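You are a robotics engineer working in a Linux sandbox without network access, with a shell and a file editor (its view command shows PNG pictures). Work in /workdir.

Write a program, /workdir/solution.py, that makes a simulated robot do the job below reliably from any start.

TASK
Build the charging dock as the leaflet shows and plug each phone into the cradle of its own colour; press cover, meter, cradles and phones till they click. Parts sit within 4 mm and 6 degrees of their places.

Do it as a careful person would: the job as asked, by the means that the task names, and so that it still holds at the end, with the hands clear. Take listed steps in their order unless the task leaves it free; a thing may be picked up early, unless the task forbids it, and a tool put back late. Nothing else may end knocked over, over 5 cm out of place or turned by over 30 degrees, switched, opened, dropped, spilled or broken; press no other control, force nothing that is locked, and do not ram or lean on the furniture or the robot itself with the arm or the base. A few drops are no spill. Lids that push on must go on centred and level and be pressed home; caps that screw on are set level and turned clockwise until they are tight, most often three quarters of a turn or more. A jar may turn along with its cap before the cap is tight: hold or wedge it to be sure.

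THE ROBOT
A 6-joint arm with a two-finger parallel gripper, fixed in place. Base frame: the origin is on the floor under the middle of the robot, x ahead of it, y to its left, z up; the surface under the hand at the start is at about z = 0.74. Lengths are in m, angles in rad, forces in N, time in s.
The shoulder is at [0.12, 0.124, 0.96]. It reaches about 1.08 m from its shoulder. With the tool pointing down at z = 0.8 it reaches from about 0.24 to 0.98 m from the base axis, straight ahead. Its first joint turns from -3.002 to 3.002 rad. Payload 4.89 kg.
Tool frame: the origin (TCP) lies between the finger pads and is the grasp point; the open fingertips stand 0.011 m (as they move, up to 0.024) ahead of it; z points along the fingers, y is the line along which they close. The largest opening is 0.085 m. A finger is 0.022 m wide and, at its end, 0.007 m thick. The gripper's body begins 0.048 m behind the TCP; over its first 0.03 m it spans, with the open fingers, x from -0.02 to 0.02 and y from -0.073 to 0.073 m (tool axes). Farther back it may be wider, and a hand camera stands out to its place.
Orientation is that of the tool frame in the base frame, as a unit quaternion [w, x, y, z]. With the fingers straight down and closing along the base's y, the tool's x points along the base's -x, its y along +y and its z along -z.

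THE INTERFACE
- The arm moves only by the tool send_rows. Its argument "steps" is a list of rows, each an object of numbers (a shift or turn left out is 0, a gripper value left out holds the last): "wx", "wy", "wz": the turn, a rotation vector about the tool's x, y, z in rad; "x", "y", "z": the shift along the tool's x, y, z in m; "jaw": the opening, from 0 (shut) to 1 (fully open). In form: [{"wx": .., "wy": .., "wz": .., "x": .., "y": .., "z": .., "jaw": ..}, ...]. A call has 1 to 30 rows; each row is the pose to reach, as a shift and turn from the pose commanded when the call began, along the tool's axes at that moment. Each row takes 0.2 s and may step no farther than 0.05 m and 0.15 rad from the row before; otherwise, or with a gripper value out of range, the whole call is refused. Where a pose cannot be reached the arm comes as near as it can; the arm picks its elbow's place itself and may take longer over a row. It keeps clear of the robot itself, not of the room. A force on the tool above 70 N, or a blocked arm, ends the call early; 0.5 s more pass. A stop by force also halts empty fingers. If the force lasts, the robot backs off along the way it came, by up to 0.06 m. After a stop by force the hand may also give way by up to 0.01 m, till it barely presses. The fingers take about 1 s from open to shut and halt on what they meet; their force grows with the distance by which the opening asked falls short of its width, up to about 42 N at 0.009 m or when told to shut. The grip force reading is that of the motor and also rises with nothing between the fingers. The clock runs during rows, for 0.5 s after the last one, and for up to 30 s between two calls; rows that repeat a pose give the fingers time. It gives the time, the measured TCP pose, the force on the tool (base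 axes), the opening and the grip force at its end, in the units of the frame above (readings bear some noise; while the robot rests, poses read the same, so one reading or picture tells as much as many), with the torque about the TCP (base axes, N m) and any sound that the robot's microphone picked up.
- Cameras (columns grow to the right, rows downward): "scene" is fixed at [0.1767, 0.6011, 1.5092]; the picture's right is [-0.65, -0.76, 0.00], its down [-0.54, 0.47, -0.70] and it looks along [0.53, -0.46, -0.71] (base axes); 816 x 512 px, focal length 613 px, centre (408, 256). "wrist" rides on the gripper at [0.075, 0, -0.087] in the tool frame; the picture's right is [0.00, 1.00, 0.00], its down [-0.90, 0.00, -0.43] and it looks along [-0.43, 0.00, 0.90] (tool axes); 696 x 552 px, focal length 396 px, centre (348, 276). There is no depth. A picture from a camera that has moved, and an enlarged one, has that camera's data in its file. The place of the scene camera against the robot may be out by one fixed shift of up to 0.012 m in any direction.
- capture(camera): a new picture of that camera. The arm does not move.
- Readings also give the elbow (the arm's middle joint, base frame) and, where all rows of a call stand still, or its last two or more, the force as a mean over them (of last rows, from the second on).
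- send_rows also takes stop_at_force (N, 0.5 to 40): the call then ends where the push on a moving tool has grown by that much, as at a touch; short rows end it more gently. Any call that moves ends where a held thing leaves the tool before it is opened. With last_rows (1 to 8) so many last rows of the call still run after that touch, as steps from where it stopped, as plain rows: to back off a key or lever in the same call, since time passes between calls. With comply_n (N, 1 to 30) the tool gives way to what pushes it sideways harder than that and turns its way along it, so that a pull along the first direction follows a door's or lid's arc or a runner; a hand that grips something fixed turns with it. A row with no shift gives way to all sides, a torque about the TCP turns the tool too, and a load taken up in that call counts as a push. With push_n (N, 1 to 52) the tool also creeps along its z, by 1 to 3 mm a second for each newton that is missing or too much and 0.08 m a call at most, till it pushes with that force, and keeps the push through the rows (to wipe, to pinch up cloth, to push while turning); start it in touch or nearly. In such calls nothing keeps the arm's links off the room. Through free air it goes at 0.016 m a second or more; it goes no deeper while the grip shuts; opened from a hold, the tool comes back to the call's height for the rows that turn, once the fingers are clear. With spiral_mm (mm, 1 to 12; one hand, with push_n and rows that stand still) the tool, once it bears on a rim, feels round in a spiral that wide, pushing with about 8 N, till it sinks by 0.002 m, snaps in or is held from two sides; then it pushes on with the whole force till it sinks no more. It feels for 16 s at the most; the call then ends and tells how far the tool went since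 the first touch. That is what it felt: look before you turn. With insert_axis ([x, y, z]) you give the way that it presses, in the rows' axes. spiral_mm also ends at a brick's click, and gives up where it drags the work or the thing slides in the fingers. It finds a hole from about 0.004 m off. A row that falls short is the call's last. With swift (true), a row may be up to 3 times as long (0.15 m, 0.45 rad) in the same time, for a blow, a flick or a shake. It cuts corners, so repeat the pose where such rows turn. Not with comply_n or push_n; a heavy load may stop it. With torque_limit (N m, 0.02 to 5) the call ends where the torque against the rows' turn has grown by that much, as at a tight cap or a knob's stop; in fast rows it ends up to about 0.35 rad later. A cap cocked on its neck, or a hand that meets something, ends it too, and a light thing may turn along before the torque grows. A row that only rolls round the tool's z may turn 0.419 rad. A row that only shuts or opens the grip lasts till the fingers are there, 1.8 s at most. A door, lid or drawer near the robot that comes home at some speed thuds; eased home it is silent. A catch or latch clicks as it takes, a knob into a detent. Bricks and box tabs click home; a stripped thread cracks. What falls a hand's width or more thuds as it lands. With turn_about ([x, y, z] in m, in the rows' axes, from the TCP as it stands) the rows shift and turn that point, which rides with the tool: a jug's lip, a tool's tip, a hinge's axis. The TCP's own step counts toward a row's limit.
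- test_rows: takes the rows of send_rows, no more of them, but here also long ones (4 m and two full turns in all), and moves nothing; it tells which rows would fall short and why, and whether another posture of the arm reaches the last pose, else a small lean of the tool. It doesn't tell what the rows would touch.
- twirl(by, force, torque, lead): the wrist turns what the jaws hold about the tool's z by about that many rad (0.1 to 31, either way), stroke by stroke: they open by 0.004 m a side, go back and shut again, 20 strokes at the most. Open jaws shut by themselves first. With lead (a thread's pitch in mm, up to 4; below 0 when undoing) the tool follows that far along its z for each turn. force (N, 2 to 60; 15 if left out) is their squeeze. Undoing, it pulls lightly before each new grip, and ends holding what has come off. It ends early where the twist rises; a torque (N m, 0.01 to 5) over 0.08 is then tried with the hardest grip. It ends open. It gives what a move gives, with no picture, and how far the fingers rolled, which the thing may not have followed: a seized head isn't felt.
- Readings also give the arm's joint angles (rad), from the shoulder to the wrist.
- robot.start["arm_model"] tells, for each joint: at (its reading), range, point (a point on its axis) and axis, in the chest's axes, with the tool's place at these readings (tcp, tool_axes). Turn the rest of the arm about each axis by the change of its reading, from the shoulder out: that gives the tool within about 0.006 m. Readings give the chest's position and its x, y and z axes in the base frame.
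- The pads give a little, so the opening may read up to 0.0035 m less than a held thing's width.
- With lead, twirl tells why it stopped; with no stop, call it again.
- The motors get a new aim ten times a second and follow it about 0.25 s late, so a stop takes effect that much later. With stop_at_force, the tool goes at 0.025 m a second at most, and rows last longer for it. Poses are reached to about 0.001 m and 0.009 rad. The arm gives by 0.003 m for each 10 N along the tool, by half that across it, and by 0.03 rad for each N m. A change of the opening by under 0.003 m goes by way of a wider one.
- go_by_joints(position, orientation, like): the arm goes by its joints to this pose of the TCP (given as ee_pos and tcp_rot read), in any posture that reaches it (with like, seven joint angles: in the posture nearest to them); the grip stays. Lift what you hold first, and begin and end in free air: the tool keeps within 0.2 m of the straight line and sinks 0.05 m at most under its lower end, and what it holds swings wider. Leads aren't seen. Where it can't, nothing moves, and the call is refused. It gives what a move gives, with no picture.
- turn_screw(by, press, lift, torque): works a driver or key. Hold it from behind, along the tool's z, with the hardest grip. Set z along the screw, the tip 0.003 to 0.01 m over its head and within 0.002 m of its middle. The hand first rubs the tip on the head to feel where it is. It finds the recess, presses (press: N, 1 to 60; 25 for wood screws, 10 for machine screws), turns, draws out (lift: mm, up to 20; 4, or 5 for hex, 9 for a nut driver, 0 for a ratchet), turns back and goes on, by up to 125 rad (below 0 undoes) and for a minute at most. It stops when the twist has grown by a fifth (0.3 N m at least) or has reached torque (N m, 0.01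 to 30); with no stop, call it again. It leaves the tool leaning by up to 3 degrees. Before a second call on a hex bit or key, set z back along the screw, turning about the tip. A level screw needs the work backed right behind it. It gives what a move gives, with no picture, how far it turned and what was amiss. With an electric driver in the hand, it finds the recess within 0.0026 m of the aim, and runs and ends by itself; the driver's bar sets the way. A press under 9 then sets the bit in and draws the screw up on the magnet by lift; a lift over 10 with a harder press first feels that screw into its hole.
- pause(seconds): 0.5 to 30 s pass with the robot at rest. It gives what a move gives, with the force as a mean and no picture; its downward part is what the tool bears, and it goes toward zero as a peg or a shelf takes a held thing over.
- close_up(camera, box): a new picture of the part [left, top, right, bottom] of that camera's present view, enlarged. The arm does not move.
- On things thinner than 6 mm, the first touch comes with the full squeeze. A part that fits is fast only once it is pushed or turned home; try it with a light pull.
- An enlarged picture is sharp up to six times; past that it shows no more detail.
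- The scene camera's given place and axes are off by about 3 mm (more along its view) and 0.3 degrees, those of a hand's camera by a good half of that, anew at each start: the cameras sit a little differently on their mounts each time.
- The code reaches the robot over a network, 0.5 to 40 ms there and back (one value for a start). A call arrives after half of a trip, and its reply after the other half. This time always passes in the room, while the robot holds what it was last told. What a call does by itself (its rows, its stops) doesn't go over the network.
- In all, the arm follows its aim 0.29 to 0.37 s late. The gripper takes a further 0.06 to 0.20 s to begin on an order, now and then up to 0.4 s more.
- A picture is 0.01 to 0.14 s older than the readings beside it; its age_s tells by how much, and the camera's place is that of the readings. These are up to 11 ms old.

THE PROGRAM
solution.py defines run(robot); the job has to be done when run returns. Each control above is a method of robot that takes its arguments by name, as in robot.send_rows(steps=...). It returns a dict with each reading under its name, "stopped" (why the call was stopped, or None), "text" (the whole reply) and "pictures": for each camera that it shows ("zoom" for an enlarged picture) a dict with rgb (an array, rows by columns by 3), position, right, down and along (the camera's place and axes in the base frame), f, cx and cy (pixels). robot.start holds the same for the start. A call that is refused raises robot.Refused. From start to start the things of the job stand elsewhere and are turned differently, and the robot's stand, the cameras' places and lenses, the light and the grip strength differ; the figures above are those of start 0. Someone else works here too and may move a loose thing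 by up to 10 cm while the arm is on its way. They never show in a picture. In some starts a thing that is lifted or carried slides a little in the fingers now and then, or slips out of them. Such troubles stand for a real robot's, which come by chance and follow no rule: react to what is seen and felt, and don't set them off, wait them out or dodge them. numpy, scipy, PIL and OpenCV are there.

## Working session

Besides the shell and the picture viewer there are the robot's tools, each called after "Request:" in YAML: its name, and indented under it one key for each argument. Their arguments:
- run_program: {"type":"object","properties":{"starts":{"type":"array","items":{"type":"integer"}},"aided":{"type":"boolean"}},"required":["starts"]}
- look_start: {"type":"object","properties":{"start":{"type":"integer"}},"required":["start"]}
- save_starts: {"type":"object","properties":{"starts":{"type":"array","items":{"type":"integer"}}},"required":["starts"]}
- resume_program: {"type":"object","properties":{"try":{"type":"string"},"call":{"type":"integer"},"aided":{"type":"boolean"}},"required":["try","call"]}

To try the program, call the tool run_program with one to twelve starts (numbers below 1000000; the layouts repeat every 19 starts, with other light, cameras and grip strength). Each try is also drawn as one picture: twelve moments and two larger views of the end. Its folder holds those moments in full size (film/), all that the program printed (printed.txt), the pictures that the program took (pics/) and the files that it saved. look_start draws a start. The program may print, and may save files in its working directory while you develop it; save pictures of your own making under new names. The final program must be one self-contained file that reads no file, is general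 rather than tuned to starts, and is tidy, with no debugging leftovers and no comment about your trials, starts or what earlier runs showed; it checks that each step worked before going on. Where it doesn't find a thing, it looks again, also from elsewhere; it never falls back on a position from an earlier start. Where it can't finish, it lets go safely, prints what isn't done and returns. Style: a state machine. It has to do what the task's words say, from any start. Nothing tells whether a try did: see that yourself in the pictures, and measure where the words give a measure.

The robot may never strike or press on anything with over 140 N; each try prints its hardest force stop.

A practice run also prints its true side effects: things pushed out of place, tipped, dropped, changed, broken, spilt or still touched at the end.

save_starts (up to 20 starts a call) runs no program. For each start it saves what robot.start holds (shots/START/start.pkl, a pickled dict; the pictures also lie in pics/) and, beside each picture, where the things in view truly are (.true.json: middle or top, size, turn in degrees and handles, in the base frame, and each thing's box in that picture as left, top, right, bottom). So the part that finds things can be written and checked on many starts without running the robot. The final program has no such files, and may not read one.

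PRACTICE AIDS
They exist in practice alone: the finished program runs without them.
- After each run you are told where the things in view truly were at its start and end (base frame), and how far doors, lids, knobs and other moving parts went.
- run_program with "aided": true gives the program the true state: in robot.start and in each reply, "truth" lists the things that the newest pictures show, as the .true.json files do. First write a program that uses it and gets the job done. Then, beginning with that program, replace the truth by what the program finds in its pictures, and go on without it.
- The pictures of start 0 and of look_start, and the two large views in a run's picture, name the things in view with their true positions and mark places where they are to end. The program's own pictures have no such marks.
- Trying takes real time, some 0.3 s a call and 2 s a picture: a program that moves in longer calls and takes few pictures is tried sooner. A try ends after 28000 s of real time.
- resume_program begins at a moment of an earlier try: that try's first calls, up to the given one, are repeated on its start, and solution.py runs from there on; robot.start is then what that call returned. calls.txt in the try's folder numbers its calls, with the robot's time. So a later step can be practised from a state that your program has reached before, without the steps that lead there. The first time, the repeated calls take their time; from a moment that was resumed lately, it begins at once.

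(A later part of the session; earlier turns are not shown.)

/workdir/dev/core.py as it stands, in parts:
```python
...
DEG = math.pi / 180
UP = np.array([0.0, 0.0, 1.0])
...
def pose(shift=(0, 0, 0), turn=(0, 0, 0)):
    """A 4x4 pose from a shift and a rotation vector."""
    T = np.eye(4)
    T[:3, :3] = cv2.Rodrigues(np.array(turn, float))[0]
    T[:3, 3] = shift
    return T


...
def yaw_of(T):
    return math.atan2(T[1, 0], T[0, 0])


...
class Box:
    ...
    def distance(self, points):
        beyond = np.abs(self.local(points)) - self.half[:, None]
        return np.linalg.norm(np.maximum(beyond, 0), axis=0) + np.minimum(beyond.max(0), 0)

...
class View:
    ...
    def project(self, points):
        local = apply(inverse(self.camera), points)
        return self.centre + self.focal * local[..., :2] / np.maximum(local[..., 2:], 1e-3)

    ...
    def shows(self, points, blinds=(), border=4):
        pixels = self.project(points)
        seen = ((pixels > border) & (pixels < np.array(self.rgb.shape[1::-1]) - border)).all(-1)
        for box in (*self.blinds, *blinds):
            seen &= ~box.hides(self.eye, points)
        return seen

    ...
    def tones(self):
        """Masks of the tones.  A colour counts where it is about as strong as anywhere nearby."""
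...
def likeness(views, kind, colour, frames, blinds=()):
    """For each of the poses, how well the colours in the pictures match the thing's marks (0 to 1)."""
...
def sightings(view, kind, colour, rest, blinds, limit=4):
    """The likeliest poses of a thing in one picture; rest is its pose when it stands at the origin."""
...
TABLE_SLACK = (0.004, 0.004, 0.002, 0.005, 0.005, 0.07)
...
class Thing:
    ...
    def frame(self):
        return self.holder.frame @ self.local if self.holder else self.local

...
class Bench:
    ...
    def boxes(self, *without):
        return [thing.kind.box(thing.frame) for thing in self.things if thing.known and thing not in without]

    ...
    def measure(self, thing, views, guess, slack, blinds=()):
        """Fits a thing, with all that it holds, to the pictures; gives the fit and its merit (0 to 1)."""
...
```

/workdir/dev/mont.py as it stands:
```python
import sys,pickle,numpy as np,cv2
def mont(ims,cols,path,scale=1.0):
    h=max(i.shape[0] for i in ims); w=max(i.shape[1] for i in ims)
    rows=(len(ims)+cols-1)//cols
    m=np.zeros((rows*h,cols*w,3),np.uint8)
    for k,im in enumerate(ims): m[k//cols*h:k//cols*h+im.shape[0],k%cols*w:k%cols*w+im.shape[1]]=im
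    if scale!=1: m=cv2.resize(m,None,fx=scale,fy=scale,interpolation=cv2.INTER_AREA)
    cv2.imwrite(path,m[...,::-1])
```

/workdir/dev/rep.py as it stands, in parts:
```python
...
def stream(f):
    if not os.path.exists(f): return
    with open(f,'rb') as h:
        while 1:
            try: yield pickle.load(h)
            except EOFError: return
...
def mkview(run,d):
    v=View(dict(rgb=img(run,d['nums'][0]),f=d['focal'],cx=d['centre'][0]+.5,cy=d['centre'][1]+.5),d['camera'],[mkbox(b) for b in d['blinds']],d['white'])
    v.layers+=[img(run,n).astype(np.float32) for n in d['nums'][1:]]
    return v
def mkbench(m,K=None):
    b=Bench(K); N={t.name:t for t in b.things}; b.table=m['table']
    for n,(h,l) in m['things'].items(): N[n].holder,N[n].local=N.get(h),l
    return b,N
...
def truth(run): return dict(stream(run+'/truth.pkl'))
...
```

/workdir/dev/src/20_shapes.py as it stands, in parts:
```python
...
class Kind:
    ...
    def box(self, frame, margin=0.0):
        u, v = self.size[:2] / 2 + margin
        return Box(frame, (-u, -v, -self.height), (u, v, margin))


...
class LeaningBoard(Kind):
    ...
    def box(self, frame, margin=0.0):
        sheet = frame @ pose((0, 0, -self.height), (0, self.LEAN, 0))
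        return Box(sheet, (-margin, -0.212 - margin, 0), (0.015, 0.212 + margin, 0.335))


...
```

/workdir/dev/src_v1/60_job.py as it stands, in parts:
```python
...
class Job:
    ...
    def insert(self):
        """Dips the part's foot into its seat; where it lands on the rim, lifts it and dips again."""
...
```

```bash
cd /workdir/runs && cat ../dev/dbg.py; grep -n "red phone" 021_start48/log.txt | head; tail -n 70 021_start48/log.txt | cut -c1-220
```

```text
import pickle,time as _time,os,builtins,copy
def dprint(*a):
    with open('log.txt','a') as f: builtins.print(*[' '.join(str(x).split()) if not isinstance(x,str) else x for x in a],file=f)
np.set_printoptions(suppress=True,linewidth=170,precision=1)
STD={'stopped','time','ee_pos','tcp_rot','wrist_force','torque','grip_width','gripper_force','joint angles','elbow',"joints allow a turn about the tool's z of",'chest position','chest axes','text','pictures','truth','mean force'}
_read=Arm.read
G={'t':0,'n':0,'pic':0,'job':None,'state':'','nums':{}}
def _rd(s,o):
    _read(s,o); s.reply=o; G['t']=o['time']; G['n']+=1
    ex=[l[:150] for l in o['text'].split('\n') if l.split(':')[0] not in STD]
    if o['stopped']: ex.append('STOPPED '+str(o['stopped'])[:150])
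    if ex: dprint('  >>',G['n']-1,ex)
Arm.read=_rd
def tw(T): return twist(T)*1000
def draw(view,edges,frame,bl,name):
    im=np.clip(view.rgb,0,255).astype(np.uint8).copy()
    for u in view.outline(edges,frame,bl)[1]: cv2.circle(im,(int(u[0]*16),int(u[1]*16)),14,(255,0,255),-1,cv2.LINE_AA,4)
    cv2.imwrite(name,im[...,::-1],[cv2.IMWRITE_JPEG_QUALITY,85])
_look=Arm.look
def _lk(s,window=None):
    G['n']+=1; v=_look(s,window); G['nums'][id(v.rgb)]=G['n']-1; return v
Arm.look=_lk
_fit=fit_edges
def fit_edges(views,edges,guess,slack,blinds,*a,mount_slack=0.0):
    f=_fit(views,edges,guess,slack,blinds,*a,mount_slack=mount_slack); G['last']=(edges,blinds)
    if mount_slack: dprint('  calib',len(views),tw(f.mount),'%.2f'%f.support,tw(f.frame))
    return f
def plain(b): return {t.name:(t.holder.name if t.holder else None,t.local) for t in b.things}
def boxp(b): return (b.frame,b.half)
def viewp(v): return dict(nums=[G['nums'].get(id(l)) for l in v.layers],focal=v.focal,centre=v.centre,camera=v.camera,white=v.white,blinds=[boxp(b) for b in v.blinds])
_measure=Bench.measure
def _ms(s,thing,views,guess,slack,blinds=()):
    f,m=_measure(s,thing,views,guess,slack,blinds)
    if G['state'] not in('SURVEY','CALIBRATE','SEARCH'):
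        G['pic']+=1; name='m%03d_%s_%s'%(G['pic'],G['state'],thing.name.replace(' ',''))
        dprint('  fit %s d='%name[:4],thing.name,tw(inverse(guess)@f.frame),'merit %.2f sup %.2f seen %.2f'%(m,f.support,f.seen))
        draw(views[0],G['last'][0],f.frame,G['last'][1],name+'.jpg')
        with open('measures.pkl','ab') as o: pickle.dump(dict(name=name,thing=thing.name,things=plain(s),table=s.table,views=[viewp(v) for v in views],guess=guess,slack=np.array(slack),fit=f.frame,tool=G['job'].arm.tool),o)
    return f,m
Bench.measure=_ms
_search=Bench.search
def _se(s,thing,views):
    r=_search(s,thing,views)
    if not r or G['state']=='SEARCH':
        dprint('  search',thing.name,r,thing.frame[:3,3]*1000 if r else '')
        with open('searches.pkl','ab') as o: pickle.dump(dict(n=G['n'],thing=thing.name,things=plain(s),table=s.table,views=[viewp(v) for v in views]),o)
    return r
Bench.search=_se
_send=Arm.send
def _sd(s,poses,opening=None,**k):
    r=_send(s,poses,opening,**k); j=G['job']
    if G['state'] in('AIM','PRESS') and j.holding:
        foot=pose((0,0,-j.part.kind.height)); P=j.bench.place_of(j.part)
        e=tw(inverse(P@foot)@s.tool@j.grip.hold@foot@inverse(j.flip)); c=tw(inverse(P@foot)@s.aim@j.grip.hold@foot)
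        dprint('  cmd',c[:3],'is',e[:3],e[3:].round().astype(int),'F',s.force@P[:3,:3])
    if G['state'] in('MEND','PARK'): dprint('  at',s.tool[:3,3]*1000,s.force)
    if G['state']=='GRASP' and opening==0: dprint('  grip %.1f F %.0f'%(s.opening*1000,s.reply['gripper_force']),s.force)
    return r
Arm.send=_sd
def _wrap(st):
    name=st.name.lower(); f=getattr(Job,name)
    def g(s):
        G['state']=st.name; G['job']=s
        if st.name not in('CHOOSE','RELEASE'): dprint('[%d t=%.0f] %s %s'%(G['n']-1,G['t'],st.name,s.part.name if s.part and st.name=='LOCATE' else ''))
        if st.name in('LOCATE','SEARCH','CARRY'):
            g_=s.grip
            pickle.dump(dict(state=st.name,things=plain(s.bench),table=s.bench.table,mount=s.arm.mount,white=s.arm.white,off=s.arm.camera_offsets,sounds=dict(s.arm.sounds),aim=s.arm.aim,done=[p.name for p in s.done],part=s.part.name,sought=s.sought and s.sought.name,holding=s.holding,flip=s.flip,grip=g_ and dict(vars(g_)),start={k:s.arm.robot.start[k] for k in('arm_model','chest position')}),open('state%d.pkl'%(G['n']-1),'wb'))
        t0=_time.process_time(); r=f(s); t0=_time.process_time()-t0
        if t0>8: dprint('  cpu %.0f'%t0)
        if st.name=='LOCATE' and s.grip and s.part.known: y,l=split_turn(s.grip.tool_for(s.part.frame)); dprint('  grip w %.0f yaw %.0f roll %.2f pitch %.2f at'%(s.grip.width*1000,y/DEG,l[0],l[1]),s.part.frame[:3,3]*1000)
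        return r
    setattr(Job,name,g)
for _s in State:
    if _s.name!='DONE': _wrap(_s)
class _Spy:
    def __init__(s,r): s._r=r; s.start=r.start; s.Refused=r.Refused; s.seen={}
    def __getattr__(s,k):
        f=getattr(s._r,k)
        def g(**a):
            try: o=f(**a)
            except s.Refused as e: dprint('  REFUSED',str(e)[:200]); raise
            if o.get('truth'):
                with open('truth.pkl','ab') as h: pickle.dump((G['n']-(k!='send_rows'),o['truth']),h)
            return o
        return g
def run(robot): Job(_Spy(robot)).run()
429:[420 t=590] LOCATE red phone
430:  fit m115 d= red phone [ 1.2 -0. 0.2 1.3 4.8 -0.5] merit 0.63 sup 0.73 seen 0.46
431:  fit m116 d= red phone [-1.2 0. 0.2 -1.3 -4.8 -0.5] merit 0.12 sup 0.73 seen 0.46
437:  search red phone False 
438:  search red phone False 
439:  search red phone False 
441:  search red phone False 
442:  search red phone False 
443:  search red phone False 
446:  search red phone False 
  cmd [-0.7 1.7 16.5] is [ 0.1 0.1 15.8] [1 0 0] F [-0.2 0. -1.8]
  cmd [-0.7 1.7 12.5] is [ 0.4 0.2 11.4] [ 1 -3 0] F [ 0.2 0. -1.5]
  cmd [-0.7 1.7 8.5] is [0.4 0.9 7.9] [-2 0 -1] F [-0.3 -0.4 -1.8]
  cmd [-0.7 1.7 4.5] is [0.1 0.9 3.9] [ 0 -2 -1] F [-0.8 -0.5 -1.8]
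  >> 390 ['heard: snap, pop']
  cmd [-0.8 1.7 -5. ] is [-0.2 0.7 1. ] [ 1 0 -1] F [-0.2 -2.9 11.8]
  RESULT phone fast snap 1 pop 1 [-2.9 0.2 11.8]
[392 t=551] CHECK 
  fit m106 d= dock [ 0. 0.1 -0.1 -0.1 0.1 0.3] merit 0.72 sup 0.87 seen 0.16
  fit m107 d= green phone [-0.5 0.1 0.2 0.4 1.2 3.9] merit 0.86 sup 1.00 seen 0.43
[393 t=551] MEND 
  at [455.3 279.3 856.8] [ 0.7 -0.5 0.3]
  at [478.8 279.3 807.3] [0.6 0.2 0.7]
  at [479.8 280. 804.2] [ 0.8 -0.6 0.1]
  >> 397 ['heard: snap']
  at [480. 279.8 804. ] [-3.3 -0.2 2. ]
  at [453.6 280.3 857.6] [-0.3 0.3 0.2]
[398 t=562] LOCATE yellow phone
  fit m108 d= yellow phone [ 1.1 0.1 0.2 2.8 -0.8 -0.6] merit 0.66 sup 0.77 seen 0.46
  fit m109 d= yellow phone [-1.1 -0.1 0.2 -2.8 0.8 -0.5] merit 0.12 sup 0.77 seen 0.46
  grip w 72 yaw -10 roll -0.00 pitch 0.00 at [651. 481.7 897. ]
[400 t=565] GRASP 
  grip 71.8 F 22 [-0.1 0.1 0. ]
[404 t=572] CARRY 
[405 t=576] ALIGN 
  fit m110 d= dock [-0.2 0.1 0.1 -0.2 0. 0.5] merit 0.70 sup 0.81 seen 0.19
  fit m111 d= yellow phone [-0.3 -1.1 -0.2 3.9 7.6 -3.7] merit 0.75 sup 0.90 seen 0.61
  fit m112 d= yellow phone [-0.3 -1.1 -0.2 4.6 7.6 -4.8] merit 0.75 sup 0.90 seen 0.61
[410 t=578] AIM 
  cmd [ 0. 0. 23.] is [ 0.2 -0.4 23.3] [-2 -2 -3] F [-0.1 0.1 -2.1]
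[411 t=580] PRESS light
  cmd [-0.1 0.3 16.5] is [ 0.3 -0.7 16.2] [-2 -2 -3] F [-0.5 -0. -2. ]
  cmd [-0.1 0.3 12.5] is [ 0.3 -0.6 12.1] [-2 -2 -3] F [ 0.1 0.1 -1.6]
  cmd [-0.1 0.3 8.5] is [ 0.4 -0.6 8.4] [ 1 3 -3] F [-0.8 0.6 -1.5]
  cmd [-0.3 0.3 4.5] is [ 0.4 -0.4 3.7] [-1 2 -3] F [-0.6 0.2 -1.7]
  cmd [-0.3 0.3 4.5] is [ 0.3 -0.3 3.7] [-1 2 -3] F [-0.3 0.1 -1.6]
  light 71.8 F 5.2
  >> 417 ['heard: snap']
  cmd [-0.3 0.3 1. ] is [ 0.4 -0.2 1.2] [ 1 0 -3] F [ 0.1 -0. 1.7]
  RESULT phone light snap 1 pop 0 [-0. -0.1 1.6]
[419 t=590] CHECK 
  fit m113 d= dock [ 0.3 0.1 0.1 -0.2 0.2 0. ] merit 0.70 sup 0.83 seen 0.14
  fit m114 d= yellow phone [ -1.7 0.5 0.5 -2.9 -19.1 -4.2] merit 0.54 sup 0.65 seen 0.44
[420 t=590] LOCATE red phone
  fit m115 d= red phone [ 1.2 -0. 0.2 1.3 4.8 -0.5] merit 0.63 sup 0.73 seen 0.46
  fit m116 d= red phone [-1.2 0. 0.2 -1.3 -4.8 -0.5] merit 0.12 sup 0.73 seen 0.46
  grip w 72 yaw -10 roll 0.00 pitch -0.00 at [572.2 496.2 897. ]
[422 t=594] GRASP 
  grip 71.8 F 21 [-0.1 0. 0.1]
  >> 426 ['stopped in row 4: the held thing left the tool; the commanded pose is now the measured one', 'STOPPED stopped in row 4: the held thing left the tool; the commanded pose is now the measured one']
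[426 t=601] SEARCH 
  search red phone False 
  search red phone False 
  search red phone False 
[432 t=612] SURVEY 
  search red phone False 
  search red phone False 
  search red phone False 
  cpu 15
[464 t=662] SURVEY 
  search red phone False 
  search red phone False 
  search red phone False 
  cpu 18
[496 t=720] SURVEY 
  search red phone False 
  search red phone False 
  search red phone False 
  cpu 19
[528 t=781] FINISH 
```

```bash
cd /workdir/runs && tail -n 60 021_start53/log.txt | cut -c1-220; ls 021_start53 021_start48 | head -80
```

```text
[49 t=137] ALIGN 
  fit m002 d= dock [-0.3 -0.1 -0. -1.9 -0.3 -0.4] merit 0.85 sup 1.00 seen 0.50
  fit m003 d= power module [-0.4 -0. 0.4 2.4 -3.3 7.9] merit 0.85 sup 0.90 seen 0.62
  fit m004 d= power module [-0.4 -0. 0.4 2.4 -3.9 8.1] merit 0.85 sup 0.90 seen 0.62
[54 t=139] AIM 
  cmd [-0. 0. 13.] is [-0.2 -0.2 13.6] [-2 0 -1] F [ 0. 0.5 -1.2]
[55 t=141] PRESS 
  cmd [0.1 0.2 6.5] is [0.5 0.4 7.6] [-2 0 1] F [-0.8 0.2 -0.4]
  cmd [0.1 0.2 2.5] is [0.4 0.2 3.3] [-2 0 -1] F [-0.4 0.1 -1. ]
  cmd [0.1 0.2 1. ] is [0.5 0.4 1.4] [-2 0 -1] F [-0.2 0.2 -1. ]
  cmd [ 0.1 0.2 -0.5] is [0.4 0. 0.6] [-2 -2 -1] F [ 0.1 0.1 -0.5]
  cmd [ 0.1 0.2 -2. ] is [0.4 0.2 0.5] [ 0 -2 -1] F [-0.4 -1.3 4.6]
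[62 t=150] CHECK 
  fit m005 d= dock [-0.2 0. 0.2 -1.2 -0.3 -0.1] merit 0.82 sup 0.99 seen 0.46
  fit m006 d= power module [ 0.6 0.3 0.4 -0.7 -0.2 0.1] merit 0.99 sup 1.00 seen 0.59
[63 t=150] LOCATE cover
  fit m007 d= cover [-0.4 0.9 -0. -0.1 -0. 3.3] merit 0.97 sup 0.99 seen 0.75
  grip w 48 yaw 19 roll -0.00 pitch -0.00 at [731.3 -65.8 768.1]
[65 t=153] GRASP 
  grip 48.0 F 35 [0.2 0.1 0.1]
[69 t=160] CARRY 
[70 t=162] ALIGN 
  fit m008 d= dock [ 0.1 -0.2 -0.2 -0.9 -0.2 0.4] merit 0.83 sup 0.98 seen 0.48
  fit m009 d= cover [-0.1 -0.3 0.5 -2.5 -3.2 -1.6] merit 0.67 sup 0.90 seen 0.71
  fit m010 d= cover [-0.1 -0.3 0.5 -2.4 -4.3 -1.7] merit 0.68 sup 0.91 seen 0.71
[75 t=164] AIM 
  cmd [-0. 0. 21.] is [ 0.1 -1.3 21.4] [-2 -2 0] F [ 0.2 0.1 -0.6]
  cmd [-0.1 0.9 21. ] is [ 0.2 0.3 21.3] [-2 -2 0] F [ 0.1 -0.2 -0.5]
[77 t=167] PRESS 
  cmd [-0.3 0.7 14.5] is [-0.5 -0.5 15.1] [-2 -2 0] F [-0.1 0.4 -0.4]
  cmd [-0.3 0.7 10.5] is [-0.5 -0.4 10.9] [-2 -2 0] F [-0.1 0.3 -0.3]
  cmd [-0.3 0.7 6.5] is [-0.5 -0.6 6.8] [-2 -2 0] F [ 0.3 0. -0.5]
  cmd [-0.3 0.7 2.5] is [-0.5 -0.4 2.7] [-2 -2 0] F [-0. 0.1 -0.3]
  cmd [-0.3 0.7 1. ] is [-0.3 0.3 1.3] [-2 -2 0] F [-0.5 0. -0.1]
  cmd [-0.3 0.7 -0.5] is [-0.3 0.3 1.2] [-2 -2 0] F [-0.4 0. 2.1]
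  >> 84 ['heard: snap']
  cmd [-0.3 0.7 -2. ] is [-0.5 -0.1 0.1] [ 0 -2 0] F [-1.8 -1.3 3.3]
[86 t=178] CHECK 
  fit m011 d= dock [ 0.1 -0.1 0.1 -0.5 -0.2 -0.8] merit 0.83 sup 0.99 seen 0.39
  fit m012 d= cover [-0.5 -0.2 0.1 1.8 0.9 0.8] merit 0.98 sup 1.00 seen 0.75
[87 t=178] SURVEY 
  search meter False 
  cpu 17
[109 t=212] LOCATE meter
  grip w 48 yaw 123 roll -0.00 pitch 0.00 at [965.6 753.4 756.5]
[109 t=212] SEARCH 
  search meter False 
  search meter False 
  search meter False 
[112 t=234] SURVEY 
  search meter False 
  search meter False 
  search meter False 
  cpu 29
[145 t=296] SURVEY 
  search meter False 
  search meter False 
  search meter False 
  cpu 29
[177 t=368] FINISH 
021_start48:
calls.txt
film
film.png
log.txt
m001_LOCATE_powermodule.jpg
m002_ALIGN_dock.jpg
m003_ALIGN_powermodule.jpg
m004_ALIGN_powermodule.jpg
m005_CHECK_dock.jpg
m006_CHECK_powermodule.jpg
m007_LOCATE_cover.jpg
m008_ALIGN_dock.jpg
m009_ALIGN_cover.jpg
m010_ALIGN_cover.jpg
m011_CHECK_dock.jpg
m012_CHECK_cover.jpg
m013_LOCATE_meter.jpg
m014_ALIGN_dock.jpg
m015_ALIGN_meter.jpg
m016_ALIGN_meter.jpg
m017_CHECK_dock.jpg
m018_CHECK_meter.jpg
m019_LOCATE_purplecradle.jpg
m020_ALIGN_dock.jpg
m021_ALIGN_purplecradle.jpg
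m022_ALIGN_purplecradle.jpg
m023_CHECK_dock.jpg
m024_CHECK_purplecradle.jpg
m025_LOCATE_bluecradle.jpg
m026_ALIGN_dock.jpg
m027_ALIGN_bluecradle.jpg
m028_ALIGN_bluecradle.jpg
m029_CHECK_dock.jpg
m030_CHECK_bluecradle.jpg
m031_LOCATE_greencradle.jpg
m032_ALIGN_dock.jpg
m033_ALIGN_greencradle.jpg
m034_ALIGN_greencradle.jpg
m035_CHECK_dock.jpg
m036_CHECK_greencradle.jpg
m037_LOCATE_yellowcradle.jpg
m038_ALIGN_dock.jpg
m039_ALIGN_yellowcradle.jpg
m040_ALIGN_yellowcradle.jpg
m041_CHECK_dock.jpg
m042_CHECK_yellowcradle.jpg
m043_LOCATE_redcradle.jpg
m044_ALIGN_dock.jpg
m045_ALIGN_redcradle.jpg
m046_ALIGN_redcradle.jpg
m047_CHECK_dock.jpg
m048_CHECK_redcradle.jpg
m049_LOCATE_divider1.jpg
m050_ALIGN_dock.jpg
m051_ALIGN_divider1.jpg
m052_ALIGN_divider1.jpg
m053_CHECK_dock.jpg
m054_CHECK_divider1.jpg
m055_LOCATE_divider2.jpg
m056_ALIGN_dock.jpg
m057_ALIGN_divider2.jpg
m058_ALIGN_divider2.jpg
m059_CHECK_dock.jpg
m060_CHECK_divider2.jpg
m061_LOCATE_divider3.jpg
m062_ALIGN_dock.jpg
m063_ALIGN_divider3.jpg
m064_ALIGN_divider3.jpg
m065_CHECK_dock.jpg
m066_CHECK_divider3.jpg
m067_LOCATE_divider4.jpg
m068_ALIGN_dock.jpg
m069_ALIGN_divider4.jpg
m070_ALIGN_divider4.jpg
m071_CHECK_dock.jpg
m072_CHECK_divider4.jpg
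m073_LOCATE_divider5.jpg
m074_ALIGN_dock.jpg
m075_ALIGN_divider5.jpg
```

```bash
cd /workdir/runs && head -n 30 021_start53/log.txt | cut -c1-200; ls 021_start53/pics | head -80; cat ../dev/rep.py; cat ../dev/sheet.py
```

```text
[0 t=0] SURVEY 
  search meter False 
  search meter False 
  search meter False 
  cpu 56
[32 t=79] CALIBRATE 
  calib 5 [ 0.8 0.6 -0.9 1.9 -2.2 -3. ] 0.99 [ 590. 95.2 762.5 4.1 -3.6 -1567.2]
  search meter False 
  cpu 18
[42 t=109] LOCATE power module
  fit m001 d= power module [-0.8 0.3 0.4 -0.4 -0.1 2.9] merit 0.99 sup 1.00 seen 0.67
  grip w 40 yaw -59 roll 0.00 pitch 0.00 at [749.2 36.2 768.6]
[44 t=129] GRASP 
  grip 40.4 F 36 [-0.2 -0.1 0. ]
[48 t=135] CARRY 
[49 t=137] ALIGN 
  fit m002 d= dock [-0.3 -0.1 -0. -1.9 -0.3 -0.4] merit 0.85 sup 1.00 seen 0.50
  fit m003 d= power module [-0.4 -0. 0.4 2.4 -3.3 7.9] merit 0.85 sup 0.90 seen 0.62
  fit m004 d= power module [-0.4 -0. 0.4 2.4 -3.9 8.1] merit 0.85 sup 0.90 seen 0.62
[54 t=139] AIM 
  cmd [-0. 0. 13.] is [-0.2 -0.2 13.6] [-2 0 -1] F [ 0. 0.5 -1.2]
[55 t=141] PRESS 
  cmd [0.1 0.2 6.5] is [0.5 0.4 7.6] [-2 0 1] F [-0.8 0.2 -0.4]
  cmd [0.1 0.2 2.5] is [0.4 0.2 3.3] [-2 0 -1] F [-0.4 0.1 -1. ]
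  cmd [0.1 0.2 1. ] is [0.5 0.4 1.4] [-2 0 -1] F [-0.2 0.2 -1. ]
  cmd [ 0.1 0.2 -0.5] is [0.4 0. 0.6] [-2 -2 -1] F [ 0.1 0.1 -0.5]
  cmd [ 0.1 0.2 -2. ] is [0.4 0.2 0.5] [ 0 -2 -1] F [-0.4 -1.3 4.6]
[62 t=150] CHECK 
  fit m005 d= dock [-0.2 0. 0.2 -1.2 -0.3 -0.1] merit 0.82 sup 0.99 seen 0.46
  fit m006 d= power module [ 0.6 0.3 0.4 -0.7 -0.2 0.1] merit 0.99 sup 1.00 seen 0.59
000_scene.json
000_scene.png
000_wrist.json
000_wrist.png
002_wrist.json
002_wrist.png
005_wrist.json
005_wrist.png
007_wrist.json
007_wrist.png
009_wrist.json
009_wrist.png
012_wrist.json
012_wrist.png
015_wrist.json
015_wrist.png
017_wrist.json
017_wrist.png
019_wrist.json
019_wrist.png
022_wrist.json
022_wrist.png
024_wrist.json
024_wrist.png
026_wrist.json
026_wrist.png
029_wrist.json
029_wrist.png
031_wrist.json
031_wrist.png
033_wrist.json
033_wrist.png
036_wrist.json
036_wrist.png
038_wrist.json
038_wrist.png
041_zoom.json
041_zoom.png
043_zoom.json
043_zoom.png
046_zoom.json
046_zoom.png
048_zoom.json
048_zoom.png
051_zoom.json
051_zoom.png
054_wrist.json
054_wrist.png
062_wrist.json
062_wrist.png
063_zoom.json
063_zoom.png
065_zoom.json
065_zoom.png
075_wrist.json
075_wrist.png
078_wrist.json
078_wrist.png
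086_wrist.json
086_wrist.png
087_zoom.json
087_zoom.png
089_zoom.json
089_zoom.png
102_wrist.json
102_wrist.png
105_wrist.json
105_wrist.png
107_wrist.json
107_wrist.png
109_wrist.json
109_wrist.png
111_wrist.json
111_wrist.png
113_wrist.json
113_wrist.png
116_wrist.json
116_wrist.png
118_wrist.json
118_wrist.png
import pickle,glob,os
from core import *
np.set_printoptions(suppress=True,linewidth=170,precision=1)
def stream(f):
    if not os.path.exists(f): return
    with open(f,'rb') as h:
        while 1:
            try: yield pickle.load(h)
            except EOFError: return
def mkbox(p): return Box(p[0],-p[1],p[1])
@lru_cache
def picmap(run):
    calls=[int(l.split()[0]) for l in open(run+'/calls.txt') if 'capture' in l or 'close_up' in l]
    pics=sorted(glob.glob(run+'/pics/*.png'),key=lambda p:int(os.path.basename(p).split('_')[0]))[2:]
    return dict(zip(calls[::-1],pics[::-1]))
def img(run,n): return cv2.imread(picmap(run)[n])[...,::-1]
def mkview(run,d):
    v=View(dict(rgb=img(run,d['nums'][0]),f=d['focal'],cx=d['centre'][0]+.5,cy=d['centre'][1]+.5),d['camera'],[mkbox(b) for b in d['blinds']],d['white'])
    v.layers+=[img(run,n).astype(np.float32) for n in d['nums'][1:]]
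    return v
def mkbench(m,K=None):
    b=Bench(K); N={t.name:t for t in b.things}; b.table=m['table']
    for n,(h,l) in m['things'].items(): N[n].holder,N[n].local=N.get(h),l
    return b,N
def measures(pat,sel):
    for run in sorted(glob.glob(f'/workdir/runs/{pat}')):
        for m in stream(run+'/measures.pkl'):
            if sel(m): m['run']=run; yield m
def truth(run): return dict(stream(run+'/truth.pkl'))
def draw(view,edges,frame,bl=()):
    im=np.clip(view.rgb,0,255).astype(np.uint8).copy()
    for u in view.outline(edges,frame,bl)[1]: cv2.circle(im,(int(u[0]*16),int(u[1]*16)),14,(255,0,255),-1,cv2.LINE_AA,4)
    return im
import sys,glob,cv2,numpy as np
from mont import mont
run=sys.argv[1]; ims=[]
for n in sys.argv[2:]:
    if n.isdigit(): f=sorted(glob.glob(f'../runs/{run}/m{int(n):03d}_*'))[0]
    elif '/' in n and ':' in n: r,k=n.split('/:'); f=sorted(glob.glob(f'../runs/{r}/m{int(k):03d}_*'))[0]
    else: f=sorted(glob.glob(f'../runs/{run}/{n}'))[0]
    im=cv2.imread(f)[...,::-1].copy()
    if im.shape[1]>900: im=cv2.resize(im,None,fx=816/im.shape[1],fy=816/im.shape[1],interpolation=cv2.INTER_AREA)
    cv2.putText(im,f.split('/')[-1][:34],(5,20),0,0.6,(255,255,0),2); ims.append(im)
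mont(ims,2 if len(ims)<=4 else 3,'/tmp/s.png',1.0 if len(ims)<=4 else 0.8)
```

View /workdir/runs/021_start53/film.png

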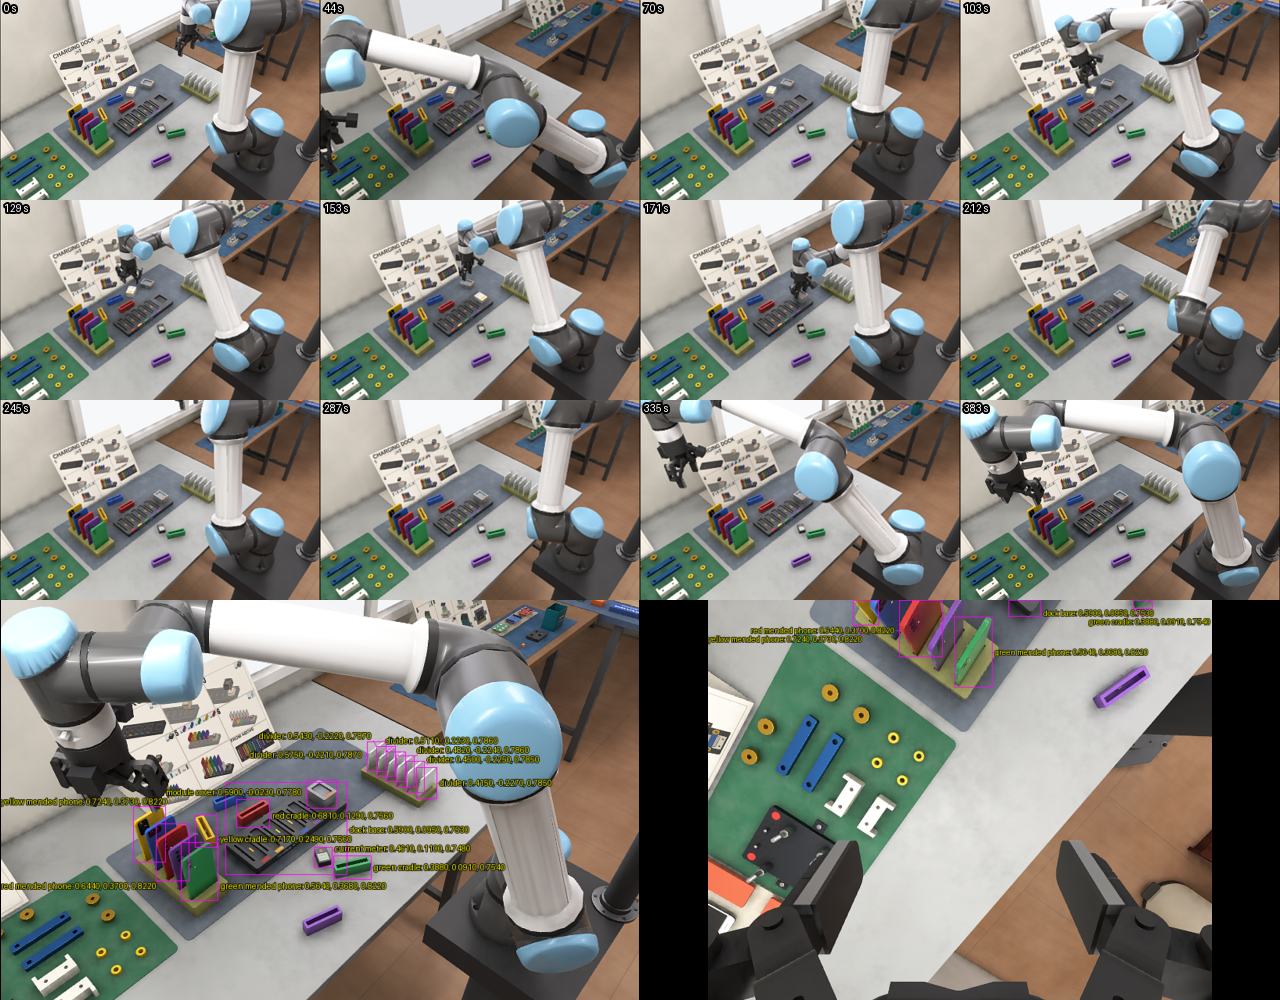

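```bash
cd /workdir/dev && cat > t_s53.py <<'E'
from rep import *
from mont import mont
run='/workdir/runs/021_start53'
S=list(stream(run+'/searches.pkl'))
s=S[0]; print([ (x['n'],len(x['views'])) for x in S])
b,N=mkbench(s); views=[mkview(run,d) for d in s['views']]
P=np.array([.461,.110,.756])
ims=[]
for v in views:
    u=v.project(P)
    if v.shows(P[None])[0]:
        x,y=u.astype(int); c=v.rgb[max(0,y-30):y+30,max(0,x-30):x+30].astype(np.uint8)
        m=v.tones['red'][max(0,y-30):y+30,max(0,x-30):x+30]; p=v.tones['pale'][max(0,y-30):y+30,max(0,x-30):x+30]
        ims.append(cv2.resize(c,(360,360),interpolation=cv2.INTER_NEAREST)); ims.append(cv2.resize(np.dstack([m*255,p*128,p*128]).astype(np.uint8),(360,360),interpolation=cv2.INTER_NEAREST))
        smooth = cv2.GaussianBlur(v.rgb, (3, 3), 0.6) / np.float32(v.white)
        h,sa,va=cv2.split(cv2.cvtColor(smooth, cv2.COLOR_RGB2HSV)); ch=(sa*va)[y-15:y+15,x-15:x+15]; k=np.unravel_index(ch.argmax(),ch.shape); print(v.white,ch.max(),h[y-15:y+15,x-15:x+15][k])
mont(ims,4,'/tmp/s.png',1.0)
E
OMP_NUM_THREADS=1 python t_s53.py
```

```text
[(11, 5), (23, 11), (33, 16), (43, 16), (98, 5), (113, 1), (113, 1), (113, 1), (124, 5), (136, 11), (146, 16), (156, 5), (168, 11), (178, 16)]
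[262.4 249.6 238. ] 0.10315643 209.30829
[262.4 249.6 238. ] 0.24393453 2.657813
[262.4 249.6 238. ] 0.5806868 3.5087023
[262.4 249.6 238. ] 0.09379076 206.42935
```

View /tmp/s.png

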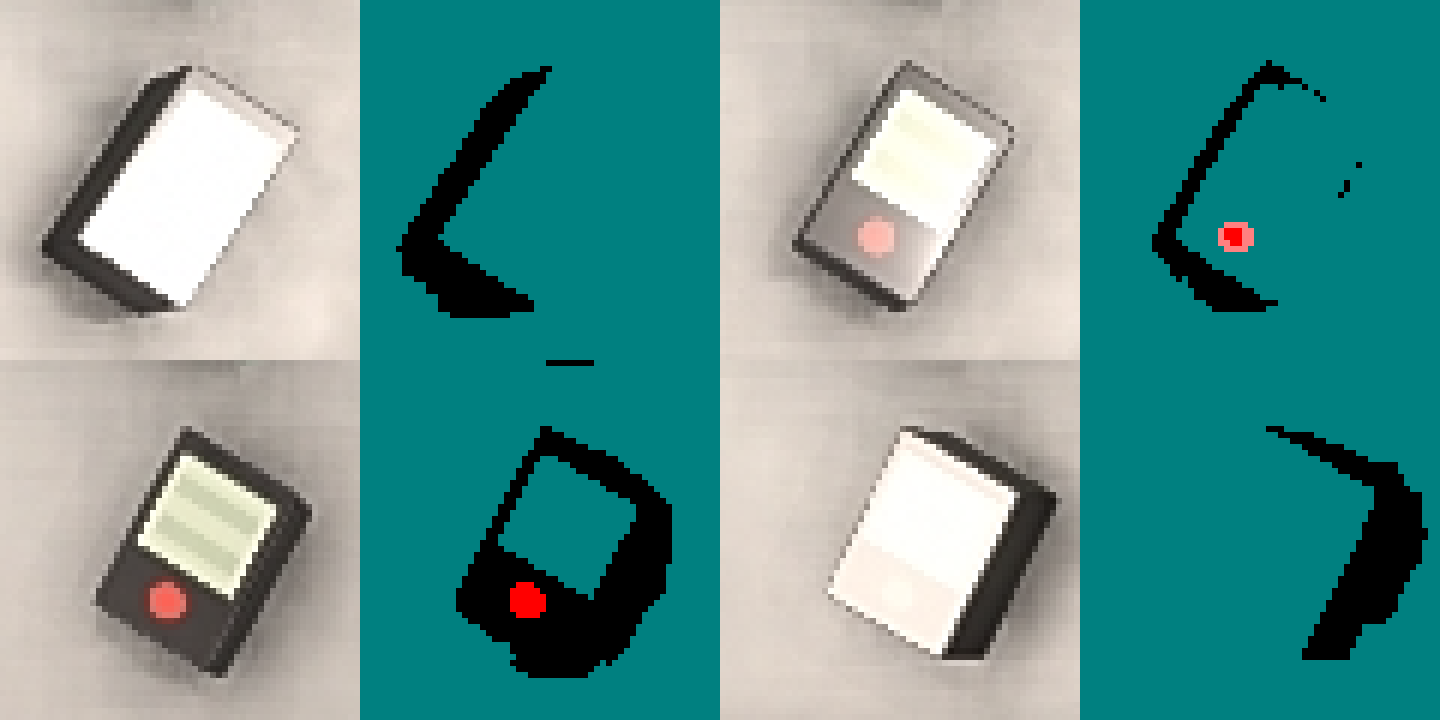

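```bash
cd /workdir/dev && cat > t_s53b.py <<'E'
from rep import *
run='/workdir/runs/021_start53'
S=list(stream(run+'/searches.pkl'))
for s in S[:5]+S[8:11]:
    b,N=mkbench(s); views=[mkview(run,d) for d in s['views']]
    thing=N['meter']; kind=thing.kind
    others=b.boxes(thing)
    rest = pose((0, 0, b.table + kind.height))
    guesses = [guess for view in views for guess in sightings(view, kind, thing.colour, rest, others) if all(box.distance(guess[:3, 3] - UP * kind.height / 2) > 0 for box in others)]
    L=likeness(views, kind, thing.colour, np.array(guesses), others)
    print(s['n'],len(views),len(guesses))
    for k in np.argsort(-L)[:6]:
        f,m=b.measure(thing,views,guesses[k],TABLE_SLACK)
        print('   ',f.frame[:3,3]*1000,'%.0f'%(yaw_of(f.frame)/DEG),'L %.2f sup %.2f merit %.2f'%(L[k],f.support,m), [round(float(likeness([v],kind,None,f.frame[None],others)[0]),2) for v in views if v.shows(f.frame[None,:3,3],others)[0]])
E
OMP_NUM_THREADS=1 python t_s53b.py
```

```text
11 5 15
    [922.1 732.3 757. ] -93 L 0.98 sup 0.31 merit 0.30 [0.95]
    [909.  721.9 756.4] -164 L 0.98 sup 0.25 merit 0.06 [0.23]
    [914.  745.8 757.3] -15 L 0.95 sup 0.32 merit 0.30 []
    [904.  721.5 757.2] 143 L 0.88 sup 0.27 merit 0.24 [0.9]
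    [460.8 111.5 754.2] 61 L 0.65 sup 0.82 merit 0.53 [0.22, 0.98, 0.98, 0.22]
    [467.1  99.  753.9] 146 L 0.63 sup 0.47 merit 0.09 [0.21, 0.26, 0.33, 0.22]
23 11 29
    [914.3 781.5 757.3] -91 L 0.98 sup 0.56 merit 0.53 [0.94]
    [901.6 793.5 757. ] -2 L 0.98 sup 0.38 merit 0.37 [0.96]
    [ 636.  1053.5  757.3] -100 L 0.97 sup 0.35 merit 0.35 [0.98]
    [914.8 737.1 757.8] -97 L 0.95 sup 0.37 merit 0.34 [0.78, 0.93]
    [ 826.4 -938.4  755. ] -105 L 0.94 sup 0.42 merit 0.31 [0.75]
    [ 825.3 -931.7  757.8] -20 L 0.94 sup 0.51 merit 0.14 [0.27]
33 16 39
    [914.3 781.5 757.3] -91 L 0.98 sup 0.56 merit 0.53 [0.94]
    [901.6 793.5 757. ] -2 L 0.98 sup 0.38 merit 0.37 [0.96]
    [ 636.  1053.5  757.3] -100 L 0.97 sup 0.35 merit 0.35 [0.98]
    [914.8 737.1 757.8] -97 L 0.95 sup 0.37 merit 0.34 [0.78, 0.93]
    [ 826.4 -938.4  755. ] -105 L 0.94 sup 0.42 merit 0.31 [0.75]
    [ 825.3 -931.7  757.8] -20 L 0.94 sup 0.51 merit 0.14 [0.27]
43 16 40
    [901.  793.5 756.4] -2 L 0.98 sup 0.41 merit 0.39 [0.96]
    [913.7 781.5 756.7] -91 L 0.98 sup 0.55 merit 0.52 [0.94]
    [999.9 729.2 756.8] -143 L 0.98 sup 0.38 merit 0.32 [0.84]
    [ 635.7 1055.9  757. ] -94 L 0.98 sup 0.33 merit 0.29 [0.87]
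    [905.2 767.1 756.8] -178 L 0.98 sup 0.57 merit 0.36 [0.62]
    [ 824.8 -945.   755.4] -132 L 0.91 sup 0.38 merit 0.31 [0.83]
98 5 13
    [897.3 721.3 755. ] 175 L 0.97 sup 0.22 merit 0.19 [0.84]
    [921.1 731.8 756.7] -93 L 0.96 sup 0.20 merit 0.19 [0.96]
    [912.  722.7 755.5] -144 L 0.93 sup 0.20 merit 0.13 [0.62]
    [893.  732.3 756.8] 126 L 0.74 sup 0.33 merit 0.18 []
    [459.8 111.  755.3] 59 L 0.65 sup 0.89 merit 0.58 [0.22, 0.98, 0.98, 0.22]
    [459.8 111.  755.3] 60 L 0.65 sup 0.89 merit 0.58 [0.22, 0.98, 0.98, 0.22]
124 5 12
    [910.4 721.4 755.9] -144 L 0.69 sup 0.15 merit 0.13 [0.86]
    [920.7 729.3 756.6] -93 L 0.65 sup 0.10 merit 0.07 [0.68]
    [898.4 721.7 756. ] 163 L 0.62 sup 0.20 merit 0.17 [0.86]
    [459.9 110.4 754.1] 59 L 0.61 sup 0.86 merit 0.56 [0.22, 0.98, 0.98, 0.22]
    [459.9 110.4 754.1] 60 L 0.61 sup 0.87 merit 0.57 [0.22, 0.98, 0.98, 0.22]
    [475.9  91.9 755.5] -157 L 0.60 sup 0.31 merit 0.19 [0.2, 0.71, 0.84, 0.22]
136 11 26
    [895.8 790.8 756.1] 33 L 0.98 sup 0.37 merit 0.26 [0.69]
    [905.3 755.2 757.3] -2 L 0.98 sup 0.50 merit 0.33 [0.65]
    [ 635.1 1060.8  757.8] -88 L 0.98 sup 0.44 merit 0.17 [0.38]
    [912.9 739.2 756.5] -104 L 0.94 sup 0.41 merit 0.33 [0.81]
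    [ 824.2 -935.5  757.7] -60 L 0.86 sup 0.59 merit 0.21 [0.36]
    [ 823.8 -860.5  756.6] -120 L 0.84 sup 0.53 merit 0.37 [0.7]
146 16 39
    [895.8 790.8 756.1] 33 L 0.98 sup 0.37 merit 0.26 [0.69]
    [905.3 755.2 757.3] -2 L 0.98 sup 0.50 merit 0.33 [0.65]
    [ 635.1 1060.8  757.8] -88 L 0.98 sup 0.44 merit 0.17 [0.38]
    [913.3 739.5 756.6] -97 L 0.91 sup 0.43 merit 0.38 [0.98]
    [ 824.2 -935.5  757.7] -60 L 0.86 sup 0.59 merit 0.21 [0.36]
    [ 823.8 -860.5  756.6] -120 L 0.84 sup 0.53 merit 0.37 [0.7]
```

```bash
cd /workdir/runs && grep -l "left the tool" */log.txt; for f in $(grep -l "left the tool" */log.txt); do echo == $f; grep -B4 -A8 "left the tool" $f | cut -c1-150; done; ls -d 01[5-9]_* 02* | tr '\n' ' '
```

```text
020_start42/log.txt
020_start44/log.txt
021_start48/log.txt
== 020_start42/log.txt
  grip w 22 yaw -65 roll 0.00 pitch -0.00 at [875.1 -68.8 769.3]
[128 t=186] GRASP 
  grip 22.2 F 26 [0.1 0. 0.1]
[132 t=192] CARRY 
  >> 133 ['stopped in row 13: the held thing left the tool; the commanded pose is now the measured one', 'STOPPED stopped in row 13: the held thing le
[133 t=195] SEARCH 
  search green cradle True [763.8 69.1 768.4]
[135 t=199] LOCATE green cradle
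  fit m032 d= green cradle [-0.8 0.2 0.7 -0.4 0. -0. ] merit 0.99 sup 1.00 seen 0.69
  grip w 22 yaw -67 roll 0.00 pitch -0.00 at [763. 69. 769.1]
[137 t=204] GRASP 
  grip 22.0 F 26 [-0.2 0.1 0.3]
[141 t=210] CARRY 
== 020_start44/log.txt
  grip w 22 yaw 75 roll -0.00 pitch -0.00 at [873.5 82. 770.3]
[178 t=243] GRASP 
  grip 21.9 F 38 [ 0.2 0. -0.1]
[182 t=248] CARRY 
  >> 183 ['stopped in row 10: the held thing left the tool; the commanded pose is now the measured one', 'STOPPED stopped in row 10: the held thing le
[183 t=251] SEARCH 
  search red cradle True [850.3 111.5 770.2]
[185 t=254] LOCATE red cradle
  fit m045 d= red cradle [ 0.5 -0.2 -0. -0.1 0. -0.3] merit 0.99 sup 1.00 seen 0.69
  grip w 22 yaw 65 roll -0.00 pitch -0.00 at [850. 111.9 770.1]
[187 t=258] GRASP 
  grip 22.0 F 39 [-0.1 0.2 0.2]
[191 t=263] CARRY 
== 021_start48/log.txt
  fit m116 d= red phone [-1.2 0. 0.2 -1.3 -4.8 -0.5] merit 0.12 sup 0.73 seen 0.46
  grip w 72 yaw -10 roll 0.00 pitch -0.00 at [572.2 496.2 897. ]
[422 t=594] GRASP 
  grip 71.8 F 21 [-0.1 0. 0.1]
  >> 426 ['stopped in row 4: the held thing left the tool; the commanded pose is now the measured one', 'STOPPED stopped in row 4: the held thing left
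[426 t=601] SEARCH 
  search red phone False 
  search red phone False 
  search red phone False 
[432 t=612] SURVEY 
  search red phone False 
  search red phone False 
  search red phone False 
015_start11 015_start4 016_start19 016_start20 016_start21 016_start22 016_start23 016_start24 016_start25 016_start26 016_start27 016_start28 017_start29 017_start30 017_start31 017_start32 017_start33 017_start34 017_start35 017_start36 017_start37 018_start5 019_start0 019_start1 019_start2 019_start5 020_start0 020_start1 020_start2 020_start41 020_start42 020_start44 020_start45 020_start46 021_start47 021_start48 021_start49 021_start50 021_start51 021_start52 021_start53 021_start54 021_start55 021_start56 
```

```bash
cd /workdir/runs && sed -n 420,428p 021_start48/calls.txt | cut -c1-300; python - <<'E'
import sys; sys.path.insert(0,'/workdir/dev')
from rep import *
T=truth('/workdir/runs/021_start48')
for n in sorted(T):
    if 419<n<436:
        print(n,[ (t) for t in T[n] if 'red' in str(t.get('name',t)) and 'phone' in str(t.get('name',t))])
E
```

```text
420 590.0 s capture
421 594.3 s send_rows
422 594.3 s capture
423 595.4 s send_rows
424 597.5 s send_rows
425 599.3 s send_rows
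426 601.2 s send_rows
427 604.5 s send_rows
428 604.6 s capture
420 [{'name': 'red mended phone', 'centre': [0.573, 0.496, 0.822], 'size': [0.008, 0.072, 0.148], 'yaw': 170.0, 'tilt': 0, 'foot_top_z': [0.748, 0.896]}]
421 [{'name': 'red mended phone', 'centre': [0.573, 0.496, 0.822], 'size': [0.008, 0.072, 0.148], 'yaw': 170.0, 'tilt': 0, 'foot_top_z': [0.748, 0.896]}]
422 [{'name': 'red mended phone', 'centre': [0.573, 0.496, 0.822], 'size': [0.008, 0.072, 0.148], 'yaw': 170.0, 'tilt': 0, 'foot_top_z': [0.748, 0.896]}]
423 [{'name': 'red mended phone', 'centre': [0.573, 0.496, 0.822], 'size': [0.008, 0.072, 0.148], 'yaw': 170.0, 'tilt': 0, 'foot_top_z': [0.748, 0.896]}]
424 [{'name': 'red mended phone', 'centre': [0.573, 0.496, 0.822], 'size': [0.008, 0.072, 0.148], 'yaw': 170.0, 'tilt': 0, 'foot_top_z': [0.748, 0.896]}]
425 [{'name': 'red mended phone', 'centre': [0.572, 0.495, 0.822], 'size': [0.008, 0.072, 0.148], 'yaw': 170.0, 'tilt': 0, 'foot_top_z': [0.748, 0.896]}]
426 [{'name': 'red mended phone', 'centre': [0.573, 0.497, 0.822], 'size': [0.008, 0.072, 0.148], 'yaw': 170.0, 'tilt': 0, 'foot_top_z': [0.748, 0.896]}]
427 [{'name': 'red mended phone', 'centre': [0.573, 0.497, 0.822], 'size': [0.008, 0.072, 0.148], 'yaw': 170.0, 'tilt': 0, 'foot_top_z': [0.748, 0.896]}]
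428 [{'name': 'red mended phone', 'centre': [0.573, 0.497, 0.822], 'size': [0.008, 0.072, 0.148], 'yaw': 170.0, 'tilt': 0, 'foot_top_z': [0.748, 0.896]}]
429 [{'name': 'red mended phone', 'centre': [0.573, 0.497, 0.822], 'size': [0.008, 0.072, 0.148], 'yaw': 170.0, 'tilt': 0, 'foot_top_z': [0.748, 0.896]}]
430 [{'name': 'red mended phone', 'centre': [0.573, 0.497, 0.822], 'size': [0.008, 0.072, 0.148], 'yaw': 170.0, 'tilt': 0, 'foot_top_z': [0.748, 0.896]}]
431 [{'name': 'red mended phone', 'centre': [0.573, 0.497, 0.822], 'size': [0.008, 0.072, 0.148], 'yaw': 170.0, 'tilt': 0, 'foot_top_z': [0.748, 0.896]}]
432 [{'name': 'red mended phone', 'centre': [0.573, 0.497, 0.822], 'size': [0.008, 0.072, 0.148], 'yaw': 170.0, 'tilt': 0, 'foot_top_z': [0.748, 0.896]}]
433 [{'name': 'red mended phone', 'centre': [0.573, 0.497, 0.822], 'size': [0.008, 0.072, 0.148], 'yaw': 170.0, 'tilt': 0, 'foot_top_z': [0.748, 0.896]}]
434 [{'name': 'red mended phone', 'centre': [0.573, 0.497, 0.822], 'size': [0.008, 0.072, 0.148], 'yaw': 170.0, 'tilt': 0, 'foot_top_z': [0.748, 0.896]}]
435 [{'name': 'red mended phone', 'centre': [0.573, 0.497, 0.822], 'size': [0.008, 0.072, 0.148], 'yaw': 170.0, 'tilt': 0, 'foot_top_z': [0.748, 0.896]}]
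```

```bash
cd /workdir/runs && for f in 021_*/log.txt; do awk '/^  light/{l=$0; n=0; s=""} /^  cmd/{n++; s=s" "$NF} /RESULT.*light/{print FILENAME, $2, l, "n="n, s, "pop="$7}' $f; done | sed 's/\/log.txt//; s/\]//g'; grep -B12 "RESULT phone light snap 1 pop 1" 021_*/log.txt | cut -c20-140
```

```text
021_start47 phone   light 72.0 F 7.8 n=4  -1.8 -0.5 1.9 4.5 pop=0
021_start48 phone   light 72.0 F 5.0 n=4  -1.3 0.7 2.6 4.1 pop=0
021_start48 phone   light 71.8 F 5.2 n=1  1.7 pop=0
021_start49 meter   light 29.9 F 3.9 n=1   pop=0
021_start49 phone   light 72.1 F 3.1 n=4  -1.7 -0.9  2.6 pop=0
021_start49 phone   light 72.0 F 3.6 n=2  -0.5 2.6 pop=0
021_start50 meter   light 30.0 F 5.9 n=1  2.5 pop=0
021_start50 phone   light 71.9 F 5.1 n=4  -1.6 0.5 2.4 4.4 pop=0
021_start50 phone   light 71.9 F 5.0 n=4  -1.5 -0.1 2.4 4.4 pop=0
021_start51 phone   light 72.1 F 5.1 n=4  -1.6 -1.6 1.2 2.6 pop=0
021_start52 phone  n=108  -1.2 -1.1 2.1 -0.2 -0.4 1.1 4.5 -0.6 -0.4 -0.2 -0.5 -0.3 -0.2 2.2 5.9 -0.2 0.4 12.2  -0.4 -0.3 3.3 5.2 -0.4 -0.5 -0.5 0.4 2.9 -0.4 -0.3 -0.4 0.6 2.9 -0.2 -0.1 -0.3 1.2 2.5 -0.2 -0.1 0.8 4.4  8.6 10.6 13.4 -0.5 -0.2 -0.3 -0.4  2.3 7.3  -0.2 0.3 1.2  -0.2 2.5 7.1 -0.1 -0.3 -0.5 -0.3 0.6 4.2  -0.3 -0.3 -0.2  4.4 6.5 -0.5 -0.4 -0.1 -0.1  2.1 6.8 -0.6 -0.7  -0.3  2.3 6.8 -1.7 -1.7 -1.8 -1.8 -1.7 -1.5 -0.8 2.2 13.2   -1.7 -1.6 -1.8 13.5 -2.2 -1.6 -2.1 -1.6 5.1 pop=0
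021_start54 meter   light 29.9 F 9.2 n=1  1.5 pop=0
021_start54 phone   light 72.0 F 11.5 n=1  1.4 pop=1
021_start54 phone   light 72.2 F 6.9 n=1  0.5 pop=0
021_start55 meter   light 30.0 F 3.9 n=1  2.1 pop=0
021_start55 phone   light 72.1 F 2.8 n=1   pop=0
021_start55 phone   light 72.0 F 2.7 n=2  0.4 2.3 pop=0
021_start56 phone   light 72.1 F 5.2 n=3   2.4 4.9 pop=0
021_start56 phone   light 71.9 F 5.7 n=2   2.6 pop=0
-  fit m093 d= purple phone [ 0.3 0.8 0.1 5.2 4. -3.8] merit 0.82 sup 0.99 seen 0.61
-[352 t=484] AIM 
-  cmd [-0. -0. 23.] is [ 0. -0.4 23. ] [-2 -2 3] F [-0.3 0. -2.1]
-[353 t=486] PRESS light
-  cmd [-0. 0.2 16.5] is [ 0. 0.5 16.2] [-2 -4 3] F [-0.2 -0.1 -1.3]
-  cmd [-0. 0.2 12.5] is [-0.1 0.4 12.3] [-2 -2 3] F [-0.2 -0. -1.8]
-  cmd [-0. 0.2 8.5] is [-0.2 0.6 8.8] [-2 -2 3] F [-0.2 0.1 -1.6]
-  cmd [-0. 0.2 4.5] is [0.3 0.3 4.4] [-2 -4 3] F [ 0.2 -0. -1.5]
-  cmd [-0. 0.2 4.5] is [0.3 0.3 3.9] [-2 -4 3] F [-0.1 -0. -0.7]
-  light 72.0 F 11.5
-  >> 359 ['heard: snap, pop']
-  cmd [-0. 0.2 1. ] is [-0.3 0.6 1.3] [ 0 -2 3] F [ 0.4 -0.8 1.4]
:  RESULT phone light snap 1 pop 1 [-0.6 0.6 1.4]
```

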